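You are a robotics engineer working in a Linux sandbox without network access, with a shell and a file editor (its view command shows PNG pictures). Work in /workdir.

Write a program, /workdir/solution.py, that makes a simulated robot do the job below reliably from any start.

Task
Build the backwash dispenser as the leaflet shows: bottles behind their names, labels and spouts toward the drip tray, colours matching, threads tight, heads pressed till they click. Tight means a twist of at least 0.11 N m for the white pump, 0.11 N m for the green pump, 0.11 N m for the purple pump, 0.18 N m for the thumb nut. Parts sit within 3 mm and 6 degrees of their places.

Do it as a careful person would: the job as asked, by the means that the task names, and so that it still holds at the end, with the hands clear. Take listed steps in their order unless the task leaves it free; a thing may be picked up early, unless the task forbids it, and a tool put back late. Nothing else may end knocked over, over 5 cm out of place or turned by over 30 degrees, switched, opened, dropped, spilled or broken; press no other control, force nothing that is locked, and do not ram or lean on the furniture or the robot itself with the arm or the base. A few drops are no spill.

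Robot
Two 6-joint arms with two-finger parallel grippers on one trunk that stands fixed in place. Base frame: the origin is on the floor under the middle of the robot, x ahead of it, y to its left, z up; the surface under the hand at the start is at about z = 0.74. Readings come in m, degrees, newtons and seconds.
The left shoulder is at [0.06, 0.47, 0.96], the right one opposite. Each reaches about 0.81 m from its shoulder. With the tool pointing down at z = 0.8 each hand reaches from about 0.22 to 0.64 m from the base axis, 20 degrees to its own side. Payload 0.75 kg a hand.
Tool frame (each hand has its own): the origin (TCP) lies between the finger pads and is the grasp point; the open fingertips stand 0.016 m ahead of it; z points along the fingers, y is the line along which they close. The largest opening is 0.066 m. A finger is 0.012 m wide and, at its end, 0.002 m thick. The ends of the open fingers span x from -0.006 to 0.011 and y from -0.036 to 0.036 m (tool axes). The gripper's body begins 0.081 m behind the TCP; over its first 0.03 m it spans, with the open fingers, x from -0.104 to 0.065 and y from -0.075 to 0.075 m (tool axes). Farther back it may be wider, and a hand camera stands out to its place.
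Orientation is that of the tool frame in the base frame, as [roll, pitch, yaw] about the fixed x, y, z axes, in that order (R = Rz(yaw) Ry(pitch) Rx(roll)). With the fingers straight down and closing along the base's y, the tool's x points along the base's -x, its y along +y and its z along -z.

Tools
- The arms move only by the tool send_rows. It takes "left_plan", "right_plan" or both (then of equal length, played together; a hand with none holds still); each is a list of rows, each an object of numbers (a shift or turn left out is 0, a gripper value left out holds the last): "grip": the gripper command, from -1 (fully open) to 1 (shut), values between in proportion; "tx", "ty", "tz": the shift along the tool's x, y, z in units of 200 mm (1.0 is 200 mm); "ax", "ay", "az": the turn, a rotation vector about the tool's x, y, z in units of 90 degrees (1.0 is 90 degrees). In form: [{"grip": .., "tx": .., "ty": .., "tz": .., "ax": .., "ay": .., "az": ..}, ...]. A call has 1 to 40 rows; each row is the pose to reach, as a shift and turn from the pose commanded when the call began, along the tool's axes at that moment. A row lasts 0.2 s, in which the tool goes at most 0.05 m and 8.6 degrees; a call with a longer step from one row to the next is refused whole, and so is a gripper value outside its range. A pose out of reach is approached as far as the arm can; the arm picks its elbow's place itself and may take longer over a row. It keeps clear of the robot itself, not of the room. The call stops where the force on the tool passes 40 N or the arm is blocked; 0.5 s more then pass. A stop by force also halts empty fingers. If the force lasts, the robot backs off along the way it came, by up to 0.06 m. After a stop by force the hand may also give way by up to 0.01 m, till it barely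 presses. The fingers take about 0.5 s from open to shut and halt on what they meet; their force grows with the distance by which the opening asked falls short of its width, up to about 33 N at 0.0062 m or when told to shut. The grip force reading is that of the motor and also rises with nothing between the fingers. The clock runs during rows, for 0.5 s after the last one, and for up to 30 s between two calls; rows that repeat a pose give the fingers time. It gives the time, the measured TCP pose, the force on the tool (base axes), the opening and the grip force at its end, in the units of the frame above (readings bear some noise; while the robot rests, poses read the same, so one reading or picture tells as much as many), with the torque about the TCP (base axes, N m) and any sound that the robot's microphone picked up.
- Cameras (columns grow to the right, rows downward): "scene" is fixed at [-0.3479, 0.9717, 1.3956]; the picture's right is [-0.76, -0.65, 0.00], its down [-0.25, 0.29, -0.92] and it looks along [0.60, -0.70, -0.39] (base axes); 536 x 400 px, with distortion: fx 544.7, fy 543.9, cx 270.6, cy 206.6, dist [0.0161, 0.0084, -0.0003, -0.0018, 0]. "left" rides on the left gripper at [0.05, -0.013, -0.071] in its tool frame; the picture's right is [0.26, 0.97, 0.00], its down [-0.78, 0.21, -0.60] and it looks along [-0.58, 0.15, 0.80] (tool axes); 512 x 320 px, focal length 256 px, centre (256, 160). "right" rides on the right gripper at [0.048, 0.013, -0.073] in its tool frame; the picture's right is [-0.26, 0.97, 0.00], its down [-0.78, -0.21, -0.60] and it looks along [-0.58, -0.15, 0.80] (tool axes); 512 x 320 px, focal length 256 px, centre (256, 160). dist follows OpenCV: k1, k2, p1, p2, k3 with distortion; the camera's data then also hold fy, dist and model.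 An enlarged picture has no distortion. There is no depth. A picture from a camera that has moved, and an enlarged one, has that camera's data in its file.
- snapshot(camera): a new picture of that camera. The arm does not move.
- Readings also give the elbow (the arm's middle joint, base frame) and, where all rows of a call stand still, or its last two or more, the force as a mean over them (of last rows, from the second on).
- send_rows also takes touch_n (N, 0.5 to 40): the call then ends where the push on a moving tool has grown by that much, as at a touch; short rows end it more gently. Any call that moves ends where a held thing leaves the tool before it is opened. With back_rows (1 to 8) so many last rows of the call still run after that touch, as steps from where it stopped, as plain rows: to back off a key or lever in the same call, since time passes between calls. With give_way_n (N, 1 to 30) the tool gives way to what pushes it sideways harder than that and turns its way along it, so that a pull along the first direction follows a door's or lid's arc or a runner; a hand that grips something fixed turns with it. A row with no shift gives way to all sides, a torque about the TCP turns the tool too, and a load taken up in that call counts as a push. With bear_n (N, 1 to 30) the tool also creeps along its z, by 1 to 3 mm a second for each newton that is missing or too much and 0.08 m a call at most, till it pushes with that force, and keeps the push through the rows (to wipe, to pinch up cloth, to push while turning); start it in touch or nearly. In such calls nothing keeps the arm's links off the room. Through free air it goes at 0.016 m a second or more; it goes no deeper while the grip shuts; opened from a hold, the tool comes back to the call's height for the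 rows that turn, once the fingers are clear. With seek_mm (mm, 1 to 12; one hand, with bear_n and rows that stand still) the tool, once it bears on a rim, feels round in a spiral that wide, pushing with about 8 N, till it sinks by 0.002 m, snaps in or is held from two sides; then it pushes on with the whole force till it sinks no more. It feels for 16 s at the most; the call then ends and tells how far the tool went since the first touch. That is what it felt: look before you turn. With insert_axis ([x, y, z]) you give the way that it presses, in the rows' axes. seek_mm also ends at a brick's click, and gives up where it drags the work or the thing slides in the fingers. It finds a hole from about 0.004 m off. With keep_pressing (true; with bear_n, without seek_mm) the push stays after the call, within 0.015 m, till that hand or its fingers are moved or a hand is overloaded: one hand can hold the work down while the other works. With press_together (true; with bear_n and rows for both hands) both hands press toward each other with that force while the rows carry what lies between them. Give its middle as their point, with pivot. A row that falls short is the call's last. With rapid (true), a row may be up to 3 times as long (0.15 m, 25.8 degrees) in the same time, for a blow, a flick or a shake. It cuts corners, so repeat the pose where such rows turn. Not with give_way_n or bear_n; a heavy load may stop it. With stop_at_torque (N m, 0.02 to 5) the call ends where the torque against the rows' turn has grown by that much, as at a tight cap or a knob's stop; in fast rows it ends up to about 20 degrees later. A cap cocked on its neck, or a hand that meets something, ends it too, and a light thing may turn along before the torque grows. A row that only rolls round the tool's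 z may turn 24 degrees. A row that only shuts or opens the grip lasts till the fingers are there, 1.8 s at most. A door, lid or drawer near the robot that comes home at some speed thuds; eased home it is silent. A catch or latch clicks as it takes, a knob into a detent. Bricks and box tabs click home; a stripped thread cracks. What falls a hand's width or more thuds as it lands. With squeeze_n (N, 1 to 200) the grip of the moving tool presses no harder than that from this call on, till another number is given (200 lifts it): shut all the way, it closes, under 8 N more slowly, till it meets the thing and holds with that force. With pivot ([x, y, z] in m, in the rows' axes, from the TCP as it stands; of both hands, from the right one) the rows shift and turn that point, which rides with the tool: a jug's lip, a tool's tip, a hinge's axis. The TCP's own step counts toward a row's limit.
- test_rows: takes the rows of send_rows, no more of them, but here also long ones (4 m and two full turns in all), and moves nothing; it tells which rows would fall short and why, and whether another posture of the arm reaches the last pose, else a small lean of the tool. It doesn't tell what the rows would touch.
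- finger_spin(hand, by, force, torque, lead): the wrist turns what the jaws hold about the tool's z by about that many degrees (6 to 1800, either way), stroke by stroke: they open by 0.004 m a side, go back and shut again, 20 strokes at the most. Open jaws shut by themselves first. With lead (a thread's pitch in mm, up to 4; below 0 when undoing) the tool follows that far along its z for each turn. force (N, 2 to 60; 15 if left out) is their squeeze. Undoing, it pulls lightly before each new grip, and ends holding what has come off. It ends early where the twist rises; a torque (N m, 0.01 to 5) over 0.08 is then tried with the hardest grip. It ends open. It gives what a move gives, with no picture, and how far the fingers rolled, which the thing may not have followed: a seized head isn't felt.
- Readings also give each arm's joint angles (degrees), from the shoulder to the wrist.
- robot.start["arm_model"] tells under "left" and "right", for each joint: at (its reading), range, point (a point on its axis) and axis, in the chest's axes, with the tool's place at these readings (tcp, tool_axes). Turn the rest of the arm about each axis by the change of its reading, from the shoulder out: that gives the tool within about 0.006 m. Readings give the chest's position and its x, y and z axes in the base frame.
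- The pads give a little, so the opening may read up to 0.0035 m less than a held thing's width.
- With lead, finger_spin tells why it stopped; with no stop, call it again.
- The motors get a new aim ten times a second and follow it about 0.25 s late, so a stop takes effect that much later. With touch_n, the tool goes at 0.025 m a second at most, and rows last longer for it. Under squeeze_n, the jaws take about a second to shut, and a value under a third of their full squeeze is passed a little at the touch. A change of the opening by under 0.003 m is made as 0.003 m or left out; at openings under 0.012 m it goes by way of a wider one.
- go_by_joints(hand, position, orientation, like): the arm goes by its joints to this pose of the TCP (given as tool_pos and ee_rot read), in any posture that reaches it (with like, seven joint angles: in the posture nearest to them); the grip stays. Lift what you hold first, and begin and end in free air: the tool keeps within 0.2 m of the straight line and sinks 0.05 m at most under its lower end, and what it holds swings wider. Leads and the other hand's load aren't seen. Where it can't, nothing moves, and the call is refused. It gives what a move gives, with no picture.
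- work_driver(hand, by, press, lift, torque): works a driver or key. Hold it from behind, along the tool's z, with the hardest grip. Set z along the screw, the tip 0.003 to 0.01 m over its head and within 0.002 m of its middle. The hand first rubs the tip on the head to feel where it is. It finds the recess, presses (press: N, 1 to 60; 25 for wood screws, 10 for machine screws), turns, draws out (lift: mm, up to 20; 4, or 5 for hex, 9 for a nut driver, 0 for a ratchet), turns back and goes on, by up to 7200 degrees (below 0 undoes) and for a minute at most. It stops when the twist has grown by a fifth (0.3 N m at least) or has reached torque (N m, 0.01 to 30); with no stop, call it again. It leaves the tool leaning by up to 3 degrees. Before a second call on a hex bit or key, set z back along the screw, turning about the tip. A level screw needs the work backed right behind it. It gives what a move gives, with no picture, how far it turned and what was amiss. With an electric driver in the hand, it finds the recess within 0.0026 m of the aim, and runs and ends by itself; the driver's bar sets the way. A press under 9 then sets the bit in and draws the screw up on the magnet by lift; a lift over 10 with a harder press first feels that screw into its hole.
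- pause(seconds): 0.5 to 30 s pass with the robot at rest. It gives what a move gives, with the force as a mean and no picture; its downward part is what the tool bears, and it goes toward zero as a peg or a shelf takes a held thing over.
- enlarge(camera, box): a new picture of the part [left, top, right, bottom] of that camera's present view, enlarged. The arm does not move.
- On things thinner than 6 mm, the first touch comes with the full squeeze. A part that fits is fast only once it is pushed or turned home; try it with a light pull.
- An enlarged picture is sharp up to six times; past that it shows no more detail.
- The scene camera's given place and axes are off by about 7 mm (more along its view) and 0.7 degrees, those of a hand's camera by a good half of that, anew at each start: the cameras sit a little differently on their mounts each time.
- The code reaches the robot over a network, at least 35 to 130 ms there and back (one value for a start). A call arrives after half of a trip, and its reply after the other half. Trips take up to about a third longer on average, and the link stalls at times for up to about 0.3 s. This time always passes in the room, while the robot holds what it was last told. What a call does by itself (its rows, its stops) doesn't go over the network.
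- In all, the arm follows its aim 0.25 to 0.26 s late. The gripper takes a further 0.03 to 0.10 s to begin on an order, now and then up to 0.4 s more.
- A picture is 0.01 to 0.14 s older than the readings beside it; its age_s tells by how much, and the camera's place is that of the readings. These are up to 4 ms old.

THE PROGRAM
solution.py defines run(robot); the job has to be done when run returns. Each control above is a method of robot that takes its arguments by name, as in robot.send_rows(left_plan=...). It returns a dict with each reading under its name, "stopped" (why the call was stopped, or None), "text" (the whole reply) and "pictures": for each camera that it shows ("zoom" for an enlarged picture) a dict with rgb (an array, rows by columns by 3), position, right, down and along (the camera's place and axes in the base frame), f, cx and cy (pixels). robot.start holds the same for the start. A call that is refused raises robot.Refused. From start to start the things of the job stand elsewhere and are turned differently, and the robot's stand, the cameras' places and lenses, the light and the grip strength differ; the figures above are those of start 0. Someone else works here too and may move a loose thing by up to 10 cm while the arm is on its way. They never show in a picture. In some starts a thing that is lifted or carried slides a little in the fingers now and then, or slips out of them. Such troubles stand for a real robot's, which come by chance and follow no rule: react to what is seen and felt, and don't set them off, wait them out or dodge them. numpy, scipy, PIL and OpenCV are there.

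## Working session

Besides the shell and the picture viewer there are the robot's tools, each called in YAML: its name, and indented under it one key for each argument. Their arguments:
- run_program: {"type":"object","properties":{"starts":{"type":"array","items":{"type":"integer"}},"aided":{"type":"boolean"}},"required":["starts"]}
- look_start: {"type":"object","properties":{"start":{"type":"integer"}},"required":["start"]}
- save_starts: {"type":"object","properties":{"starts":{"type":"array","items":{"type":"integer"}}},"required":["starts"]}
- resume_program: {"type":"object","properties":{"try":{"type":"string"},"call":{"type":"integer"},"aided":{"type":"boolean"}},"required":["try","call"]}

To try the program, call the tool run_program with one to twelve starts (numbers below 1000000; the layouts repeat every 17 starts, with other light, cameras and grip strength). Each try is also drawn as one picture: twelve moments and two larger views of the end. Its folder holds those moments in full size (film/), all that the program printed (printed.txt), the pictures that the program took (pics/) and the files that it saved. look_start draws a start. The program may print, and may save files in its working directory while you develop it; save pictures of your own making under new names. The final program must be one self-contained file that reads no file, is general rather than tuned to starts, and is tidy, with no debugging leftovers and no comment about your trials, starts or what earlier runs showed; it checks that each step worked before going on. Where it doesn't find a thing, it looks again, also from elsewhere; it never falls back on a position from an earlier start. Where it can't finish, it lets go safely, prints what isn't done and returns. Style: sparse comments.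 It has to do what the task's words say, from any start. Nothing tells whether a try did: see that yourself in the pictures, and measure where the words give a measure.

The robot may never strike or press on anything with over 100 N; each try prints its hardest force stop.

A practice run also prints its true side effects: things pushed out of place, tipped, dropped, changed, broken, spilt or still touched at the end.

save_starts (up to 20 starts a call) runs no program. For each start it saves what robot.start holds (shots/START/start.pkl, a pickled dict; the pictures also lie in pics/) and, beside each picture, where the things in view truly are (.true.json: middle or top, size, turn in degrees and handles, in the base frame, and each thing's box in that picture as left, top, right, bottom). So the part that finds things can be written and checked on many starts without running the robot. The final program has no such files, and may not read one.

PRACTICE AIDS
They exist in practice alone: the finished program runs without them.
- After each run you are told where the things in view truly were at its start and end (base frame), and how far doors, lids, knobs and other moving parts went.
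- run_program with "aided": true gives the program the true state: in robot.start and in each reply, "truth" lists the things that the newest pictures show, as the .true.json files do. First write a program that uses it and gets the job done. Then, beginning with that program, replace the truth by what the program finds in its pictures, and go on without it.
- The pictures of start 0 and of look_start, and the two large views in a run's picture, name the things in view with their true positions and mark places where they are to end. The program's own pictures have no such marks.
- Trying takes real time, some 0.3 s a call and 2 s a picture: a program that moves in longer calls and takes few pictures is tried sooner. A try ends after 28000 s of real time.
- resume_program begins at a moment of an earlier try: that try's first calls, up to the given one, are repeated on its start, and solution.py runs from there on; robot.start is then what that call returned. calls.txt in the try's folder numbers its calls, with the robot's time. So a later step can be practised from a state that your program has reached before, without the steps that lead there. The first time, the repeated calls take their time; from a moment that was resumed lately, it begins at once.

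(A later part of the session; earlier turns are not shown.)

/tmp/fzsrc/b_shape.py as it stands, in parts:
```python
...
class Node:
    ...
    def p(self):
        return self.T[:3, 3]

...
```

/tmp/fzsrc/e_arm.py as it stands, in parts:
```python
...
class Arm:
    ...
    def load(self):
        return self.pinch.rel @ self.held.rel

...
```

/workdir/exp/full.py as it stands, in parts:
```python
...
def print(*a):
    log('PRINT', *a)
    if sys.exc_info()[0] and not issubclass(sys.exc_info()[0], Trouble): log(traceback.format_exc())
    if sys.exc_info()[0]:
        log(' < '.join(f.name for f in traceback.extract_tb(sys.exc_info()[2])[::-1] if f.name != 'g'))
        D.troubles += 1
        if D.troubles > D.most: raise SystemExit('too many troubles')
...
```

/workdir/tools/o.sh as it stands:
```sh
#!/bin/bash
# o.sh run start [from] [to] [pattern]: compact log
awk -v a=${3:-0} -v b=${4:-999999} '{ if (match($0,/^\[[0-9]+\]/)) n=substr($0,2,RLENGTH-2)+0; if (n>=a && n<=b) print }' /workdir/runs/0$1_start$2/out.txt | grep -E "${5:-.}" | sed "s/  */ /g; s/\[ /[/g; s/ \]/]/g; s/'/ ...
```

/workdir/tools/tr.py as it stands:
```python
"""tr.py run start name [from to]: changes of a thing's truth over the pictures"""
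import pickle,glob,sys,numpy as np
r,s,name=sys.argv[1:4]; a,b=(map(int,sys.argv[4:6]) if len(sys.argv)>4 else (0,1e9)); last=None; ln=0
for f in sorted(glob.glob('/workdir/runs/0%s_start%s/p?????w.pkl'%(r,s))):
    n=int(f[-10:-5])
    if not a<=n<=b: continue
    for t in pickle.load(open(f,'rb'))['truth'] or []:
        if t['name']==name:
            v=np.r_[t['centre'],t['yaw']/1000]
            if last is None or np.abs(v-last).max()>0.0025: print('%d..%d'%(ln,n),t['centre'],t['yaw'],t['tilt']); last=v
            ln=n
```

run_program:
  starts: [122,124,126,127,128,130,132,135]
  aided: true

```text
start 122: the program ran to its end; ended at 231 s after 145 calls; force stops 0; side effects: none; picture: runs/035_start122/film.png
truly, at the start (base frame, m): shampoo refill bottle middle [0.472, 0.312, 0.802], turned -81.0 degrees; conditioner refill bottle middle [0.392, 0.343, 0.802], turned 121.0 degrees; toner refill bottle middle [0.409, 0.141, 0.802], turned -81.0 degrees; locking bar middle [0.576, 0.283, 0.758], turned -97.0 degrees; drip tray middle [0.391, -0.148, 0.749], turned -92.0 degrees; drip grid middle [0.285, -0.088, 0.755], turned 85.0 degrees; white pump middle [0.601, -0.5, 0.752], turned 1.0 degrees; white pump head middle [0.342, -0.295, 0.749], turned -98.0 degrees; green pump middle [0.339, -0.456, 0.752], turned -64.0 degrees; green pump head middle [0.465, -0.398, 0.749], turned -89.0 degrees; purple pump middle [0.276, -0.436, 0.755], turned 69.0 degrees; purple pump head middle [0.459, -0.288, 0.749], turned 60.0 degrees; thumb nut middle [0.269, -0.384, 0.748], turned -100.0 degrees; thumb nut middle [0.528, -0.492, 0.748], turned 112.0 degrees; dispenser stand middle [0.529, -0.031, 0.804], turned -93.0 degrees; pump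 holder middle [0.57, -0.333, 0.796], turned -93.0 degrees
truly, at the end (base frame, m): shampoo refill bottle middle [0.472, 0.312, 0.802], turned -81.0 degrees; conditioner refill bottle middle [0.392, 0.343, 0.802], turned 121.0 degrees; toner refill bottle middle [0.409, 0.141, 0.802], turned -81.0 degrees; locking bar middle [0.576, 0.283, 0.758], turned -97.0 degrees; drip tray middle [0.391, -0.148, 0.749], turned -92.0 degrees; drip grid middle [0.285, -0.088, 0.755], turned 85.0 degrees; white pump middle [0.601, -0.5, 0.752], turned 1.0 degrees; white pump head middle [0.342, -0.295, 0.749], turned -98.0 degrees; green pump middle [0.339, -0.456, 0.752], turned -64.0 degrees; green pump head middle [0.465, -0.398, 0.749], turned -89.0 degrees; purple pump middle [0.276, -0.436, 0.755], turned 69.0 degrees; purple pump head middle [0.459, -0.288, 0.749], turned 60.0 degrees; thumb nut middle [0.269, -0.384, 0.748], turned -100.0 degrees; thumb nut middle [0.528, -0.492, 0.748], turned 112.0 degrees; pump holder middle [0.57, -0.333, 0.796], turned -93.0 degrees

start 124: the program ran to its end; ended at 291 s after 180 calls; force stops 0; side effects: bw pump conditioner is still touched; picture: runs/035_start124/film.png
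truly, at the start (base frame, m): shampoo refill bottle middle [0.489, 0.361, 0.802], turned -104.0 degrees; conditioner refill bottle middle [0.412, 0.49, 0.802], turned -46.0 degrees; toner refill bottle middle [0.504, 0.281, 0.802], turned -77.0 degrees; locking bar middle [0.627, 0.368, 0.758], turned -90.0 degrees; drip tray middle [0.339, -0.11, 0.749], turned -80.0 degrees; drip grid middle [0.346, 0.184, 0.755], turned -99.0 degrees; white pump middle [0.656, -0.515, 0.755], turned -65.0 degrees; white pump head middle [0.414, -0.29, 0.749], turned -56.0 degrees; green pump middle [0.645, 0.09, 0.755], turned 112.0 degrees; green pump head middle [0.485, -0.429, 0.749], turned 4.0 degrees; purple pump middle [0.408, -0.001, 0.755], turned 93.0 degrees; purple pump head middle [0.553, -0.152, 0.749], turned -85.0 degrees; thumb nut middle [0.42, -0.209, 0.748], turned -56.0 degrees; thumb nut middle [0.364, -0.398, 0.748], turned 87.0 degrees; dispenser stand middle [0.537, 0.038, 0.804], turned -88.0 degrees; pump holder middle [0.627, -0.303, 0.796], turned -83.0 degrees
truly, at the end (base frame, m): shampoo refill bottle middle [0.489, 0.361, 0.802], turned -104.0 degrees; conditioner refill bottle middle [0.412, 0.49, 0.802], turned -46.0 degrees; toner refill bottle middle [0.504, 0.281, 0.802], turned -77.0 degrees; locking bar middle [0.627, 0.368, 0.758], turned -90.0 degrees; drip tray middle [0.339, -0.11, 0.749], turned -80.0 degrees; drip grid middle [0.346, 0.184, 0.755], turned -99.0 degrees; white pump middle [0.656, -0.515, 0.755], turned -65.0 degrees; white pump head middle [0.414, -0.29, 0.749], turned -56.0 degrees; green pump middle [0.343, 0.382, 1.065], turned -38.0 degrees; green pump head middle [0.485, -0.429, 0.749], turned 4.0 degrees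; purple pump middle [0.408, -0.001, 0.755], turned 93.0 degrees; purple pump head middle [0.553, -0.152, 0.749], turned -85.0 degrees; thumb nut middle [0.42, -0.209, 0.748], turned -56.0 degrees; thumb nut middle [0.364, -0.398, 0.748], turned 87.0 degrees

start 126: the program ran to its end; ended at 1812 s after 1051 calls; force stops 0; side effects: none; picture: runs/035_start126/film.png
truly, at the start (base frame, m): shampoo refill bottle middle [0.472, 0.359, 0.802], turned -94.0 degrees; conditioner refill bottle middle [0.458, 0.473, 0.802], turned 22.0 degrees; toner refill bottle middle [0.5, 0.222, 0.802], turned 165.0 degrees; locking bar middle [0.594, 0.351, 0.758], turned -91.0 degrees; drip tray middle [0.351, -0.156, 0.749], turned -72.0 degrees; drip grid middle [0.358, 0.304, 0.755], turned -101.0 degrees; white pump middle [0.292, -0.336, 0.755], turned 98.0 degrees; white pump head middle [0.372, -0.308, 0.749], turned -72.0 degrees; green pump middle [0.294, -0.016, 0.751], turned -40.0 degrees; green pump head middle [0.406, -0.491, 0.749], turned 61.0 degrees; purple pump middle [0.695, -0.298, 0.752], turned -53.0 degrees; purple pump head middle [0.473, -0.268, 0.749], turned -26.0 degrees; thumb nut middle [0.375, -0.017, 0.748], turned 152.0 degrees; thumb nut middle [0.446, -0.412, 0.748], turned -159.0 degrees; pump holder middle [0.598, -0.318, 0.796], turned -90.0 degrees; dispenser stand middle [0.532, 0.004, 0.804], turned -91.0 degrees
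truly, at the end (base frame, m): shampoo refill bottle middle [0.472, 0.359, 0.802], turned -94.0 degrees; conditioner refill bottle middle [0.458, 0.473, 0.802], turned 22.0 degrees; toner refill bottle middle [0.5, 0.222, 0.802], turned 165.0 degrees; locking bar middle [0.594, 0.351, 0.758], turned -91.0 degrees; drip tray middle [0.507, 0.004, 0.761], turned -91.0 degrees; drip grid middle [0.31, 0.24, 0.756], turned 66.0 degrees; white pump middle [0.292, -0.336, 0.755], turned 98.0 degrees; white pump head middle [0.372, -0.308, 0.749], turned -72.0 degrees; green pump middle [0.364, 0.291, 0.752], turned -141.0 degrees; green pump head middle [0.406, -0.491, 0.749], turned 61.0 degrees; purple pump middle [0.695, -0.298, 0.752], turned -53.0 degrees; purple pump head middle [0.473, -0.268, 0.749], turned -26.0 degrees; thumb nut middle [0.395, -0.106, 0.748], turned -156.0 degrees; thumb nut middle [0.446, -0.412, 0.748], turned -159.0 degrees

start 127: the program ran to its end; ended at 627 s after 426 calls; force stops 0; side effects: none; picture: runs/035_start127/film.png
truly, at the start (base frame, m): shampoo refill bottle middle [0.452, 0.376, 0.802], turned -66.0 degrees; conditioner refill bottle middle [0.42, 0.538, 0.802], turned 76.0 degrees; toner refill bottle middle [0.447, 0.287, 0.802], turned -64.0 degrees; locking bar middle [0.539, 0.395, 0.758], turned -78.0 degrees; drip tray middle [0.405, -0.057, 0.749], turned -61.0 degrees; drip grid middle [0.325, 0.384, 0.755], turned -65.0 degrees; white pump middle [0.422, -0.133, 0.762], turned -151.0 degrees; white pump head middle [0.553, -0.261, 0.749], turned -81.0 degrees; green pump middle [0.497, -0.377, 0.752], turned 157.0 degrees; green pump head middle [0.507, -0.325, 0.749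], turned -83.0 degrees; purple pump middle [0.679, -0.058, 0.752], turned 52.0 degrees; purple pump head middle [0.464, -0.201, 0.749], turned -82.0 degrees; thumb nut middle [0.381, -0.293, 0.748], turned -72.0 degrees; thumb nut middle [0.437, -0.267, 0.748], turned 29.0 degrees; dispenser stand middle [0.545, 0.077, 0.804], turned -84.0 degrees; pump holder middle [0.634, -0.215, 0.796], turned -84.0 degrees
truly, at the end (base frame, m): shampoo refill bottle middle [0.452, 0.376, 0.802], turned -66.0 degrees; conditioner refill bottle middle [0.42, 0.538, 0.802], turned 76.0 degrees; toner refill bottle middle [0.658, 0.069, 0.773], turned 170.0 degrees; locking bar middle [0.539, 0.395, 0.758], turned -78.0 degrees; drip tray middle [0.509, 0.081, 0.761], turned -81.0 degrees; drip grid middle [0.509, 0.08, 0.771], turned 99.0 degrees; white pump middle [0.329, 0.073, 0.755], turned -133.0 degrees; white pump head middle [0.553, -0.261, 0.749], turned -81.0 degrees; green pump middle [0.497, -0.377, 0.752], turned 157.0 degrees; green pump head middle [0.507, -0.325, 0.749], turned -83.0 degrees; purple pump middle [0.679, -0.058, 0.752], turned 52.0 degrees; purple pump head middle [0.464, -0.201, 0.749], turned -82.0 degrees; thumb nut middle [0.381, -0.293, 0.748], turned -72.0 degrees; thumb nut middle [0.437, -0.267, 0.748], turned 29.0 degrees; bar rest middle [0.539, 0.395, 0.747], turned -78.0 degrees

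start 128: the program ran to its end; ended at 1972 s after 1339 calls; force stops 0; side effects: none; picture: runs/035_start128/film.png
truly, at the start (base frame, m): shampoo refill bottle middle [0.483, 0.363, 0.802], turned -84.0 degrees; conditioner refill bottle middle [0.483, 0.546, 0.802], turned -23.0 degrees; toner refill bottle middle [0.48, 0.273, 0.802], turned -72.0 degrees; locking bar middle [0.614, 0.373, 0.758], turned -92.0 degrees; drip tray middle [0.367, -0.073, 0.749], turned -92.0 degrees; drip grid middle [0.377, 0.164, 0.755], turned -104.0 degrees; white pump middle [0.412, -0.337, 0.755], turned 114.0 degrees; white pump head middle [0.475, -0.251, 0.749], turned -77.0 degrees; green pump middle [0.294, -0.184, 0.749], turned -144.0 degrees; green pump head middle [0.475, -0.337, 0.749], turned 168.0 degrees; purple pump middle [0.63, -0.149, 0.759], turned 85.0 degrees; purple pump head middle [0.507, -0.153, 0.749], turned 84.0 degrees; thumb nut middle [0.372, -0.38, 0.748], turned 178.0 degrees; thumb nut middle [0.314, -0.406, 0.748], turned 28.0 degrees; pump holder middle [0.591, -0.251, 0.796], turned -92.0 degrees; dispenser stand middle [0.546, 0.051, 0.804], turned -92.0 degrees
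truly, at the end (base frame, m): shampoo refill bottle middle [0.483, 0.365, 0.802], turned -83.0 degrees; conditioner refill bottle middle [0.483, 0.546, 0.802], turned -23.0 degrees; toner refill bottle middle [0.388, -0.086, 0.802], turned 95.0 degrees; locking bar middle [0.614, 0.373, 0.758], turned -92.0 degrees; drip tray middle [0.521, 0.051, 0.761], turned -92.0 degrees; drip grid middle [0.522, 0.05, 0.771], turned -92.0 degrees; white pump middle [0.412, -0.337, 0.755], turned 114.0 degrees; white pump head middle [0.475, -0.251, 0.749], turned -77.0 degrees; green pump middle [0.294, -0.184, 0.749], turned -144.0 degrees; green pump head middle [0.475, -0.337, 0.749], turned 168.0 degrees; purple pump middle [0.63, -0.149, 0.759], turned 85.0 degrees; purple pump head middle [0.507, -0.153, 0.749], turned 84.0 degrees; thumb nut middle [0.372, -0.38, 0.748], turned 178.0 degrees; thumb nut middle [0.314, -0.406, 0.748], turned 28.0 degrees

start 130: the program ran to its end; ended at 1545 s after 885 calls; force stops 0; side effects: bw pump conditioner on the floor; picture: runs/035_start130/film.png
truly, at the start (base frame, m): shampoo refill bottle middle [0.462, 0.26, 0.802], turned -79.0 degrees; conditioner refill bottle middle [0.384, 0.343, 0.802], turned 122.0 degrees; toner refill bottle middle [0.509, 0.144, 0.802], turned 150.0 degrees; locking bar middle [0.6, 0.298, 0.758], turned -84.0 degrees; drip tray middle [0.427, -0.162, 0.749], turned -76.0 degrees; drip grid middle [0.386, 0.142, 0.755], turned 84.0 degrees; white pump middle [0.748, -0.466, 0.752], turned -116.0 degrees; white pump head middle [0.454, -0.32, 0.749], turned -85.0 degrees; green pump middle [0.348, -0.365, 0.749], turned 137.0 degrees; green pump head middle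 [0.533, -0.414, 0.749], turned 79.0 degrees; purple pump middle [0.407, -0.483, 0.759], turned 141.0 degrees; purple pump head middle [0.56, -0.334, 0.749], turned 165.0 degrees; thumb nut middle [0.435, -0.491, 0.748], turned 36.0 degrees; thumb nut middle [0.35, -0.178, 0.748], turned -112.0 degrees; dispenser stand middle [0.572, -0.075, 0.804], turned -87.0 degrees; bar rest middle [0.6, 0.298, 0.747], turned -84.0 degrees
truly, at the end (base frame, m): shampoo refill bottle middle [0.462, 0.26, 0.802], turned -79.0 degrees; conditioner refill bottle middle [0.384, 0.343, 0.802], turned 122.0 degrees; toner refill bottle middle [0.441, -0.36, 0.766], turned 57.0 degrees; locking bar middle [0.6, 0.298, 0.758], turned -84.0 degrees; drip tray middle [0.541, -0.076, 0.761], turned -89.0 degrees; drip grid middle [0.542, -0.076, 0.771], turned 91.0 degrees; white pump middle [0.748, -0.466, 0.752], turned -116.0 degrees; white pump head middle [0.501, -0.361, 0.749], turned 162.0 degrees; green pump head middle [0.533, -0.414, 0.749], turned 79.0 degrees; purple pump middle [0.407, -0.483, 0.759], turned 141.0 degrees; purple pump head middle [0.56, -0.334, 0.749], turned 165.0 degrees; thumb nut middle [0.435, -0.491, 0.748], turned 36.0 degrees; thumb nut middle [0.35, -0.178, 0.748], turned -112.0 degrees

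start 132: the program ran to its end; ended at 2673 s after 1783 calls; force stops 0; side effects: none; picture: runs/035_start132/film.png
truly, at the start (base frame, m): shampoo refill bottle middle [0.453, 0.391, 0.802], turned 158.0 degrees; conditioner refill bottle middle [0.353, 0.499, 0.802], turned 16.0 degrees; toner refill bottle middle [0.452, 0.268, 0.802], turned -102.0 degrees; locking bar middle [0.562, 0.413, 0.758], turned -88.0 degrees; drip tray middle [0.355, 0.003, 0.749], turned -83.0 degrees; drip grid middle [0.343, 0.267, 0.755], turned 68.0 degrees; white pump middle [0.62, -0.375, 0.752], turned -100.0 degrees; white pump head middle [0.502, -0.228, 0.749], turned -105.0 degrees; green pump middle [0.335, -0.095, 0.76], turned 162.0 degrees; green pump head middle [0.536, -0.413, 0.749], turned 167.0 degrees; purple pump middle [0.411, -0.102, 0.755], turned -18.0 degrees; purple pump head middle [0.488, -0.165, 0.749], turned -80.0 degrees; thumb nut middle [0.378, -0.237, 0.748], turned -46.0 degrees; thumb nut middle [0.7, -0.139, 0.748], turned -100.0 degrees; dispenser stand middle [0.536, 0.069, 0.804], turned -87.0 degrees; pump holder middle [0.6, -0.254, 0.796], turned -79.0 degrees
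truly, at the end (base frame, m): shampoo refill bottle middle [0.57, 0.141, 0.814], turned -88.0 degrees; conditioner refill bottle middle [0.573, 0.07, 0.814], turned -89.0 degrees; toner refill bottle middle [0.576, 0.0, 0.814], turned -89.0 degrees; locking bar middle [0.573, 0.071, 0.852], turned -88.0 degrees; drip tray middle [0.512, 0.068, 0.761], turned -88.0 degrees; drip grid middle [0.513, 0.068, 0.771], turned 92.0 degrees; white pump middle [0.57, 0.141, 0.833], turned -146.0 degrees; white pump head middle [0.554, 0.14, 0.901], turned -86.0 degrees; green pump middle [0.573, 0.07, 0.833], turned 50.0 degrees; green pump head middle [0.557, 0.07, 0.901], turned -88.0 degrees; purple pump middle [0.576, 0.0, 0.833], turned 41.0 degrees; purple pump head middle [0.559, 0.0, 0.901], turned -88.0 degrees; thumb nut middle [0.567, 0.198, 0.864], turned -30.0 degrees; thumb nut middle [0.578, -0.057, 0.864], turned -147.0 degrees

start 135: the program ran to its end; ended at 2890 s after 1850 calls; force stops 0; side effects: none; picture: runs/035_start135/film.png
truly, at the start (base frame, m): shampoo refill bottle middle [0.347, 0.208, 0.802], turned -76.0 degrees; conditioner refill bottle middle [0.438, 0.409, 0.802], turned 89.0 degrees; toner refill bottle middle [0.446, 0.221, 0.802], turned 128.0 degrees; locking bar middle [0.582, 0.355, 0.758], turned -91.0 degrees; drip tray middle [0.341, -0.14, 0.749], turned -101.0 degrees; drip grid middle [0.362, 0.411, 0.755], turned -94.0 degrees; white pump middle [0.354, -0.334, 0.752], turned -7.0 degrees; white pump head middle [0.51, -0.348, 0.749], turned -125.0 degrees; green pump middle [0.688, -0.222, 0.752], turned -71.0 degrees; green pump head middle [0.561, -0.465, 0.749], turned -68.0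 degrees; purple pump middle [0.468, -0.465, 0.753], turned -3.0 degrees; purple pump head middle [0.475, -0.265, 0.749], turned -65.0 degrees; thumb nut middle [0.396, 0.03, 0.748], turned -4.0 degrees; thumb nut middle [0.375, -0.494, 0.748], turned -66.0 degrees; pump holder middle [0.601, -0.302, 0.796], turned -92.0 degrees; dispenser stand middle [0.523, 0.013, 0.804], turned -90.0 degrees
truly, at the end (base frame, m): shampoo refill bottle middle [0.559, 0.083, 0.814], turned -91.0 degrees; conditioner refill bottle middle [0.559, 0.013, 0.814], turned -91.0 degrees; toner refill bottle middle [0.56, -0.056, 0.814], turned -90.0 degrees; locking bar middle [0.56, 0.013, 0.852], turned -90.0 degrees; drip tray middle [0.499, 0.013, 0.761], turned -90.0 degrees; drip grid middle [0.5, 0.014, 0.771], turned -90.0 degrees; white pump middle [0.559, 0.083, 0.833], turned 179.0 degrees; white pump head middle [0.542, 0.083, 0.901], turned -89.0 degrees; green pump middle [0.559, 0.013, 0.833], turned -94.0 degrees; green pump head middle [0.543, 0.013, 0.901], turned -90.0 degrees; purple pump middle [0.56, -0.056, 0.833], turned -170.0 degrees; purple pump head middle [0.543, -0.057, 0.901], turned -89.0 degrees; thumb nut middle [0.558, 0.141, 0.864], turned -18.0 degrees; thumb nut middle [0.56, -0.115, 0.864], turned -104.0 degrees
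```

```bash
cd /workdir && for s in 122 124 126 127 128 130 132 135; do echo "== $s"; W=130 tools/o.sh 35 $s 0 9999 "PRINT| < |Error|end:|left the tool|force" | awk '{k=$0; sub(/^\[[0-9]*\] /,"",k); if(!(k in s)){s[k]=1; print}}' | grep -v "slipped out\|send < follow < travel < go < carry"; done
```

```text
== 122
[142] PRINT Trouble: the left arm finds no place to look from.
[142] travel < travel < go < view < recheck < inspect < explore < attempt
[142] PRINT Not done: finding the parts, and the steps after it.
[145] end: real 171 s, cpu 30 s, clock 231.1
== 124
[169] PRINT Trouble: the green pump cannot be put down.
[169] lay_down < set_aside < clear_stand < attempt
[171] lay_down < free_hand < attempt
[177] PRINT Not done: clearing the stand, and the steps after it.
[180] end: real 217 s, cpu 36 s, clock 291.1
== 126
[139] PRINT DROP tray [374.9 -114.4 798.4] yaw 15.4 tilt 0.3
[141] send < follow < travel < travel < go < carry < bring < install < attempt
[198] PRINT DROP grid [376.4 -58. 806.8] yaw 45.4 tilt 10.6
[346] PRINT Trouble: the grid cannot be picked up.
[346] fetch < bring < install < attempt
[1047] PRINT Not done: fitting the grid, and the steps after it.
[1051] end: real 1441 s, cpu 294 s, clock 1812.2
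== 127
[131] PRINT DROP tray [480.4 20.6 788.] yaw 18.4 tilt 3.8
[133] send < follow < travel < travel < go < carry < bring < install < attempt
[142] PRINT Trouble: the tray is out of reach.
[142] in_the_way < uncover < fetch < bring < install < attempt
[195] PRINT Trouble: the left arm was stopped on its way: stopped in row 3 (left hand): the arm was blocked; the commanded pose is
[195] travel < travel < go < carry < bring < install < attempt
[196] * send_rows stopped in row 7 (left hand): the held thing left the tool; the commanded pose is now the None
[196] send < send < follow < slide < lift < attempt
[197] send < send < follow < travel < travel < go < carry < lay_down < free_hand < attempt
[270] PRINT DROP grid [486.6 116.1 894.2] yaw 170.8 tilt 3.4
[335] PRINT DROP purple bottle [550.3 103.3 807.2] yaw 18.5 tilt 3.0
[408] PRINT Trouble: the purple bottle is out of reach.
[423] PRINT Not done: fitting the purple bottle, and the steps after it.
[426] end: real 493 s, cpu 73 s, clock 626.7
== 128
[241] PRINT DROP purple bottle [540.5 137.4 802.8] yaw 15.6 tilt 5.3
[243] send < follow < travel < travel < go < carry < bring < install < attempt
[378] PRINT Trouble: cannot find: [nut].
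[378] survey < regain < fetch < bring < install < attempt
[671] PRINT Trouble: cannot find: [purple bottle].
[671] survey < inspect < fetch < bring < install < attempt
[1336] PRINT Not done: fitting the purple bottle, and the steps after it.
[1339] end: real 1401 s, cpu 263 s, clock 1971.5
== 130
[140] PRINT DROP tray [452.7 -87.9 785.2] yaw 9.4 tilt 0.3
[142] send < follow < travel < travel < go < carry < bring < install < attempt
[182] * send_rows stopped in row 10 (right hand): the held thing left the tool; the commanded pose is now th None
[182] send < send < follow < slide < lift < fetch < bring < install < attempt
[328] PRINT DROP purple bottle [424.3 44.7 790.5] yaw -24.7 tilt 1.3
[373] PRINT DROP purple bottle [481.8 -269.9 788.3] yaw 3.0 tilt 5.5
[510] PRINT Trouble: cannot find: [nut, green pump].
[510] survey < regain < fetch < bring < install < attempt
[605] PRINT Trouble: cannot find: [green pump].
[881] PRINT Not done: fitting the purple bottle, and the steps after it.
[885] end: real 1115 s, cpu 201 s, clock 1544.9
== 132
[182] PRINT DROP tray [444.2 42.6 787.3] yaw 5.3 tilt 0.2
[184] send < follow < travel < travel < go < carry < bring < install < attempt
[270] PRINT DROP grid [347.7 128.2 787.5] yaw 168.4 tilt 0.8
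[493] PRINT DROP bar [474. 134.9 889.6] yaw 2.1 tilt 1.6
[1006] PRINT DROP green pump [482.2 33.7 972.] yaw 18.8 tilt 21.2
[1464] PRINT DROP green head [456.3 15.1 806.3] yaw -41.2 tilt 3.0
[1783] end: real 2627 s, cpu 250 s, clock 2672.7
== 135
[255] PRINT DROP purple bottle [404.7 -70.3 797.3] yaw -73.5 tilt 9.4
[257] send < follow < travel < travel < go < carry < bring < install < attempt
[306] PRINT DROP purple bottle [509.6 -51.8 814.4] yaw 19.3 tilt 7.9
[1063] PRINT DROP green pump [479.7 -53.7 850.] yaw 27.9 tilt 55.8
[1479] PRINT DROP green head [498. 20.9 911.3] yaw 1.3 tilt 1.7
[1587] PRINT DROP green head [472.1 -54.7 807.4] yaw 18.7 tilt 10.5
[1850] end: real 2723 s, cpu 259 s, clock 2889.7
```

```bash
cd /workdir && W=170 tools/o.sh 35 122 0 142 | grep -v "PRINT\| < "; python - <<'E'
import pickle,glob,numpy as np
f=sorted(glob.glob('/workdir/runs/035_start122/p*w.pkl'))[-1]; p=pickle.load(open(f,'rb')); print(f)
for k,c,T in p['things']: print(k,c,(T[:3,3]*1000).round(),round(np.degrees(np.arctan2(T[1,0],T[0,0]))))
E
W=170 tools/o.sh 35 124 120 172
```

```text
[58] discover (right, 44, [bottle, bottle, grid, bar, nut, nut, purple pump, green pump, white pump])
[69] discover (right, 60, [grid, bar, nut, nut, purple pump, green pump, white pump])
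[78] discover (right, 71, [grid, bar, nut, purple pump])
[83] discover (right, 80, [grid, bar, nut, purple pump])
[89] discover (right, 85, [grid, nut, purple pump])
[91] discover (right, 91, [grid, nut, purple pump])
[95] discover (right, 93, [nut])
[97] discover (right, 97, [nut])
[100] discover (left, 100, [nut])
[102] discover (left, 102, [nut])
[106] recheck (True, white pump, True, [566.7 -504.6 757.] yaw -174.2 tilt 82.5)
[108] discover (right, 108, [nut])
[110] discover (right, 110, [nut])
[112] discover (right, 112, [nut])
[114] discover (right, 114, [nut])
[116] discover (right, 116, [nut])
[118] discover (right, 118, [nut])
[120] discover (right, 120, [nut])
[123] discover (right, 122, [])
[126] recheck (True, holder, False, [565.7 -336.4 740.] yaw -3.0 tilt 0.1)
[129] recheck (True, purple bottle, False, [406.7 139.9 740.] yaw 7.9 tilt 0.0)
[133] recheck (True, white bottle, False, [469.9 313.5 740.] yaw 8.5 tilt 0.1)
[136] recheck (True, green bottle, False, [390. 344.8 740.] yaw -149.5 tilt 0.1)
[139] recheck (True, tray, False, [388.7 -150. 740.] yaw -2.2 tilt 0.1)
[142] recheck (True, grid, False, [282.4 -88.8 739.9] yaw 174.8 tilt 0.0)
[142] STEP explore False () clock 224.0 real 168
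[142] checkpoint 142
[142] STEP return_holder True () clock 224.0 real 168
[142] checkpoint 142
/workdir/runs/035_start122/p00141w.pkl
stand None [526. -33. 740.] -3
leaflet None [ 666. -113.  747.] 6
holder None [ 566. -336.  740.] -3
bottle purple [407. 140. 740.] 8
tray None [ 389. -150.  740.] -2
head purple [ 442. -282.  740.] 150
head green [ 479. -401.  740.] 0
head white [ 356. -300.  740.] -8
bottle white [470. 314. 740.] 8
bottle green [390. 345. 740.] -150
nut None [ 520. -490.  740.] 0
pump green [ 321. -429.  754.] 114
pump white [ 567. -505.  757.] -174
bar None [ 633. 1492.  754.] 169
grid None [282. -90. 740.] 175
pump purple [ 261. -466.  757.] -107
nut None [ 264. -384.  740.] 0
[122] recheck (True, purple pump, False, [408.7 -31.8 755.8] yaw -87.7 tilt 87.0)
[125] recheck (True, green pump, False, [655.7 61.5 755.9] yaw -67.3 tilt 87.2)
[125] STEP explore True () clock 185.8 real 134
[125] checkpoint 125
[128] find_hand ([-1.8 -1.27 -0.41] mm [-0.04 -0.09 0.07] deg, stand 0.91/50)
[130] find_hand ([0.1 0.84 -0.04] mm [-0.03 -0.02 0.02] deg, stand 0.94/46)
[138] haul ([-0.47 -4.97 0.28] mm [-0.35 0.29 -3.64] deg, ([-2.8, 1.4, 0.7]), np.float64(12.6))
[143] find_stand (right, 0.89, [-1.24 -2.04 -3.12] mm [-0.31 0.37 0.03] deg, [526.9 41.7 740.] yaw 6.7 tilt 0.0)
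[146] find_hand ([-2.77 0.69 -0.25] mm [-0.18 -0.24 -0.17] deg, stand 0.94/124)
[148] find_hand ([0.08 0.48 0.29] mm [-0.1 0.12 0.04] deg, stand 0.89/94)
[155] haul ([-1.87 3.41 0.34] mm [0.09 0.41 1.68] deg, ([2.2, 2. , -0.2]), np.float64(12.6))
[160] find_stand (left, 0.90, [1.43 3.4 -0.1] mm [-0.03 0.16 -0.2] deg, [518.2 35.1 740.] yaw 2.7 tilt 0.0)
[160] plan ==== green pump left cost 15.9 relay grasp [-9.9 1.8 -95.4] yaw -10.0 tilt 37.5 lean 56/57 q [-15. 64. 60. -75. 49. 95.] [37. 36. 134. -68. 61. 158.]
[163] track (True, green pump, 0.87 37, [2.85 0.29 2.8] mm [-0.2 1.59 -0.] deg, [-0.09 0. 1.11] mm [-0. -0.01 0.] deg)
[165] track (True, green pump, 0.91 23, [-0.71 0.14 -1.5] mm [-0.03 -1.22 -0.] deg, [-0.01 0. 0.24] mm [0. 0. 0.] deg)
[167] take (True, green pump, gap 3.9 of 5.4, [-0.76 -0.04 0.02] mm [-0.25 -0.14 0.09] deg)
[169] measure (0.63 2, [-1.93 -0.08 1.35] mm [0.62 6.94 0.38] deg, sd, [1.48 0.68 2.09] mm [1.59 1. 1.8] deg, gap 3.9, ([-1.2, 0.1, -2.4]))
[169] PRINT Trouble: the green pump cannot be put down.
[169] lay_down < set_aside < clear_stand < attempt
[171] measure (0.76 3, [1.64 -0.1 -1.24] mm [-0.08 0.68 -0.11] deg, sd, [2.42 0.69 2.47] mm [1.35 1.55 1.7] deg, gap 3.9, ([2.8, -1.1, -2.8]))
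[171] PRINT Trouble: the green pump cannot be put down.
[171] lay_down < free_hand < attempt
```

```bash
cd /workdir && W=190 tools/o.sh 35 126 198 346 | grep -v "^\[[0-9]*\] discover.*\[grid\]" | head -40; python tools/tr.py 35 126 'drip grid' 190 400; W=150 tools/o.sh 35 128 241 680 | grep -v "discover\|recheck (True" | head -30;  W=150 tools/o.sh 35 128 241 300 | head -20
```

```text
[198] PRINT DROP grid [376.4 -58. 806.8] yaw 45.4 tilt 10.6
[200] PRINT Trouble: the grid slipped out.
[200] send < follow < travel < travel < go < carry < bring < install < attempt
[206] discover (left, 205, [])
[209] recheck (True, grid, False, [358.6 -52.2 739.9] yaw 53.1 tilt 6.5)
[209] plan ==== green pump left cost 4.5 relay grasp [-24.5 -3.5 9.7] yaw 90.0 tilt 90.0 lean 11/4 q [-66. 52. 62. 14. 71. -27.] [-44. 32. 101. 9. 48. -4.]
[211] track (False, green pump, 0.53 42, [-0.1 2.58 -18.09] mm [-2.41 -0.28 -0.02] deg, [0.03 0.02 -0.46] mm [-0. 0. 0.] deg)
[211] take (False, green pump, gap 66.0 of 19.4, [-1.73 -1.23 -54.49] mm [0.12 0.17 0.1] deg)
[215] discover (left, 213, [])
[215] recheck (False, green pump, False, [355.7 14.1 758.9] yaw 30.1 tilt 81.8)
[218] recheck (True, green pump, False, [356. 14.7 759.7] yaw 30.0 tilt 82.3)
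[218] plan ==== green pump left cost 4.3 relay grasp [-24.5 -3.5 9.7] yaw 90.0 tilt 90.0 lean 8/4 q [-60. 51. 63. 12. 67. -2.] [-44. 31. 102. 9. 46. 15.]
[220] track (True, green pump, 0.90 42, [2.32 -1.9 -1.18] mm [-0.65 -1.04 0.] deg, [0.03 -0.02 -0.53] mm [0. 0. 0.] deg)
[222] track (True, green pump, 0.92 42, [-0.48 0.16 0.26] mm [-0.48 -1.02 0.] deg, [-0. -0. 0.05] mm [-0. -0. -0.] deg)
[224] take (True, green pump, gap 19.2 of 19.4, [-1.19 0.01 -0.55] mm [0.14 -0.06 0.17] deg)
[226] measure (0.86 32, [2.16 -0.08 2.78] mm [-0.57 -11.1 -0.13] deg, sd, [1.24 0.35 1.] mm [0.96 3.84 0.24] deg, gap 19.2, ([-0.6, 0.4, -3.5]))
[228] measure (0.90 34, [-1. -0. -0.03] mm [-0.44 3.55 -0.27] deg, sd, [1.23 0.35 0.97] mm [0.91 3.85 0.29] deg, gap 19.2, ([2.9, -3.6, -2.2]))
[233] plan ==== grid right cost 2.0 direct grasp [0. -42. 28.2] yaw 90.0 tilt 150.0 lean 30/30 q [37. 48. 78. 40. 62. 60.] [35. 56. 58. 35. 52. 117.]
[236] track (False, grid, -0.29 52, [15.46 8.13 -1.36] mm [-0.62 0.36 -1.12] deg, [0. -0.02 0.01] mm [0. 0. -0.] deg)
[236] take (False, grid, gap 65.9 of 14.0, [-2.83 -6.42 -47.23] mm [1.05 -0.04 0.63] deg)
[239] discover (right, 238, [])
[239] recheck (False, grid, False, [363.6 69.5 740.8] yaw 29.9 tilt 2.2)
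[242] recheck (True, grid, False, [363.8 69.9 739.6] yaw 30.0 tilt 0.6)
[242] plan ==== green pump left cost 2.3 relay grasp [-8.3 -1.5 8.6] yaw 10.0 tilt 97.5 lean 3/4 q [-40. 34. 101. -1. 46. 114.] [-32. 29. 111. -1. 41. 124.]
[245] track (True, green pump, 0.92 46, [-0.56 -0.29 -1.5] mm [1.6 -3.51 -0.01] deg, [0. 0. 0.03] mm [0. -0. -0.] deg)
[247] track (True, green pump, 0.89 33, [-0.12 -0.36 0.41] mm [0.07 0.5 0.] deg, [-0. 0. 0.02] mm [0. 0. -0.] deg)
[249] take (True, green pump, gap 32.6 of 33.4, [0.18 0.03 -0.35] mm [0.19 0.15 0.] deg)
[251] measure (0.88 36, [0.02 0.1 0.52] mm [-0.07 0.7 -0.48] deg, sd, [0.42 0.18 0.63] mm [1.98 0.58 0.33] deg, gap 32.6, ([0.1, -0.4, -2.4]))
[253] measure (0.88 37, [-0.06 0.04 0.06] mm [-0.02 0.07 -0.14] deg, sd, [0.37 0.17 0.63] mm [1.98 0.56 0.33] deg, gap 32.6, ([2.9, -2.1, -2.6]))
[258] plan ==== grid right cost 2.3 direct grasp [0. -42. 28.2] yaw 90.0 tilt 150.0 lean 30/30 q [47. 58. 57. 38. 60. 98.] [35. 56. 58. 35. 52. 117.]
[261] track (False, grid, -0.00 53, [13.81 2.62 1.08] mm [-3.21 0.42 -1.33] deg, [0.02 0. 0.1] mm [-0. 0. -0.] deg)
[261] take (False, grid, gap 65.9 of 14.0, [-7.01 -2.97 -46.83] mm [0.97 -1. 0.37] deg)
[264] recheck (True, grid, False, [356.6 137.4 737.3] yaw 26.5 tilt 3.1)
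[264] plan ==== green pump left cost 2.9 relay grasp [-8.3 -1.5 8.6] yaw 10.0 tilt 97.5 lean 4/4 q [-32. 29. 111. -2. 42. 125.] [-23. 21. 127. -2. 34. 136.]
[267] track (True, green pump, 0.82 49, [-2.25 -0.4 -0.52] mm [1.86 -0.02 -0.] deg, [-0.02 0.01 0.27] mm [-0. -0. -0.] deg)
[269] track (True, green pump, 0.87 35, [0.89 0.17 -0.33] mm [-0.09 -0.92 0.] deg, [-0. 0. -0.08] mm [0. -0. -0.] deg)
[271] take (True, green pump, gap 32.6 of 33.4, [-0.56 -0.03 0.03] mm [0.11 0.05 0.6] deg)
[273] measure (0.91 36, [-0.38 0.14 0.69] mm [-0.06 2.57 -0.22] deg, sd, [0.46 0.17 0.61] mm [1.98 0.59 0.33] deg, gap 32.6, ([-0.7, -0.7, -3.3]))
[275] measure (0.93 37, [0. -0.02 0.01] mm [-0. 0.25 -0.15] deg, sd, [0.37 0.17 0.62] mm [1.98 0.57 0.32] deg, gap 32.6, ([2.4, -2.4, -2.8]))
[280] plan ==== grid left cost 2.9 direct grasp [-0.2 35. 31.7] yaw 180.0 tilt 155.0 lean 28/25 q [-62. 32. 111. 46. 43. -119.] [-51. 57. 53. 27. 55. -58.]
0..190 [0.358, 0.304, 0.755] -101.0 0
190..197 [0.36, 0.308, 0.801] -101.0 0
197..205 [0.356, -0.052, 0.757] 143.0 5
222..226 [0.355, -0.049, 0.784] 144.0 21
226..228 [0.365, 0.071, 0.781] 121.0 15
228..236 [0.363, 0.072, 0.756] 120.0 2
247..251 [0.37, 0.073, 0.781] 116.0 15
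251..253 [0.359, 0.138, 0.778] 115.0 13
253..261 [0.354, 0.139, 0.755] 116.0 1
269..273 [0.352, 0.142, 0.781] 117.0 16
273..275 [0.327, 0.224, 0.778] 118.0 14
275..282 [0.325, 0.226, 0.755] 119.0 0
289..293 [0.332, 0.226, 0.78] 115.0 16
293..295 [0.365, -0.019, 0.775] 126.0 12
295..302 [0.363, -0.028, 0.759] 125.0 15
331..336 [0.362, -0.025, 0.782] 125.0 17
336..338 [0.35, 0.069, 0.782] 115.0 13
338..346 [0.349, 0.073, 0.759] 114.0 2
354..358 [0.341, 0.074, 0.783] 119.0 15
358..360 [0.35, 0.138, 0.776] 118.0 13
360..368 [0.35, 0.14, 0.755] 117.0 0
376..380 [0.349, 0.129, 0.781] 119.0 16
380..382 [0.319, 0.224, 0.779] 119.0 14
382..389 [0.317, 0.228, 0.755] 119.0 0
[241] PRINT DROP purple bottle [540.5 137.4 802.8] yaw 15.6 tilt 5.3
[243] PRINT Trouble: the purple bottle slipped out.
[243] send < follow < travel < travel < go < carry < bring < install < attempt
[344] recheck (False, nut, False, [374.7 -381.2 740.] yaw -0.0 tilt 0.0)
[378] PRINT Trouble: cannot find: [nut].
[378] survey < regain < fetch < bring < install < attempt
[385] plan ==== purple bottle left cost 8.9 relay grasp [-0.8 2.2 116.8] yaw 110.0 tilt 112.5 lean 30/68 q [-43. 56. 61. 33. 73. 24.] [-45. 51. 73. -8
[387] track (False, purple bottle, 0.45 22, [-0.45 1.09 0.15] mm [-0.06 0.53 -0.77] deg, [-0.01 -0. 0.19] mm [0. -0. -0.] deg)
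[387] take (False, purple bottle, gap 66.0 of 24.6, [-1.51 1.7 -53.83] mm [0.17 0.06 -0.14] deg)
[390] plan ==== purple bottle left cost 6.9 relay grasp [-0.8 2.2 116.8] yaw 110.0 tilt 112.5 lean 29/68 q [-43. 55. 63. 33. 71. 24.] [-45. 51. 73. -8
[392] track (False, purple bottle, 0.52 27, [12.54 -3.18 -10.18] mm [2.93 -3.32 2.25] deg, [0.01 -0.13 -0.76] mm [0.02 0.02 -0.02] deg)
[392] take (False, purple bottle, gap 66.0 of 24.6, [-1.3 -0.38 -51.3] mm [0.18 0.39 0.11] deg)
[396] recheck (False, purple bottle, False, [497.2 304.9 764.1] yaw -52.1 tilt 88.8)
[399] plan ==== purple bottle left cost 10.1 relay grasp [-7.9 0. 52.1] yaw 180.0 tilt 112.5 lean 23/68 q [-33. 54. 62. 19. 82. 44.] [-47. 55. 80. -10
[401] track (True, purple bottle, 0.70 35, [-0.54 -1.43 -1.12] mm [-0.6 1.68 0.48] deg, [-0.01 0.01 0.06] mm [-0. -0. 0.] deg)
[403] track (True, purple bottle, 0.75 36, [2.72 1.06 1.02] mm [0.5 -1.65 1.9] deg, [0.01 -0. -0.05] mm [0. -0. 0.] deg)
[406] take (True, purple bottle, gap 51.0 of 52.0, [0.69 0.04 1.59] mm [0.31 0.12 -0.13] deg)
[408] measure (0.96 24, [2.1 0.36 -1.76] mm [0.61 0.29 -0.22] deg, sd, [0.71 0.27 0.28] mm [1.3 0.6 0.59] deg, gap 51.0, ([0. , -1.2, -3.4]))
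[410] measure (0.96 24, [1.11 0.08 0.24] mm [0.19 -0.82 -0.17] deg, sd, [0.67 0.26 0.28] mm [1.24 0.62 0.56] deg, gap 51.0, ([0., 0., -3.]))
[412] measure (0.95 25, [0.13 -0.01 0.02] mm [0.24 0.08 -0.07] deg, sd, [0.68 0.27 0.28] mm [1.14 0.62 0.55] deg, gap 51.0, ([0. , 0.5, -3.4]))
[414] measure (0.96 25, [-0.42 0.01 -0.05] mm [-0.3 0.46 0.01] deg, sd, [0.66 0.25 0.28] mm [1.17 0.61 0.53] deg, gap 51.0, ([0.1, -0.3, -2.6]))
[416] measure (0.96 27, [-2.07 -0.3 5.6] mm [-0.96 -3.27 -0.19] deg, sd, [0.56 0.22 0.31] mm [0.93 0.66 0.43] deg, gap 51.0, ([-0.5, 0.6, -3.]))
[418] measure (0.91 28, [-0.14 -0.05 -0.4] mm [0.44 0.39 0.19] deg, sd, [0.57 0.24 0.31] mm [1.01 0.68 0.53] deg, gap 51.0, ([0.9, -1.4, 0.]))
[438] plan ==== purple bottle right cost 2.2 relay grasp [3.3 1.2 116.] yaw -160.0 tilt 180.0 lean 0/0 q [47. 38. 73. 2. 70. 32.] [49. 39. 71. 2. 71. 
[440] track (True, purple bottle, 0.56 39, [3.27 9.39 0.01] mm [-0.02 0. 6.29] deg, [-0.01 0. 0.59] mm [-0.06 -0.02 0.] deg)
[442] track (False, purple bottle, 0.47 38, [-3. 5.27 -0.] mm [-0.02 0.01 -1.77] deg, [0.01 -0. 0.64] mm [-0.02 -0.08 -0.] deg)
[444] take (False, purple bottle, gap 66.0 of 24.6, [0.69 0.84 -54.32] mm [-0.05 0.18 -0.28] deg)
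[448] recheck (False, purple bottle, True, [404.5 -79.5 740.] yaw 4.9 tilt 0.0)
[551] recheck (False, purple bottle, True, [393.6 -96.4 740.] yaw 1.4 tilt 0.0)
[671] PRINT Trouble: cannot find: [purple bottle].
[241] PRINT DROP purple bottle [540.5 137.4 802.8] yaw 15.6 tilt 5.3
[243] PRINT Trouble: the purple bottle slipped out.
[243] send < follow < travel < travel < go < carry < bring < install < attempt
[250] discover (left, 248, [purple bottle])
[256] discover (left, 252, [purple bottle])
[259] discover (left, 258, [purple bottle])
[265] discover (left, 261, [purple bottle])
[268] discover (left, 267, [purple bottle])
[272] discover (left, 270, [purple bottle])
[275] discover (left, 274, [purple bottle])
[280] discover (left, 277, [purple bottle])
[284] discover (right, 283, [purple bottle])
[290] discover (right, 286, [purple bottle])
[294] discover (right, 292, [purple bottle])
[297] discover (right, 296, [purple bottle])
[299] discover (right, 299, [purple bottle])
```

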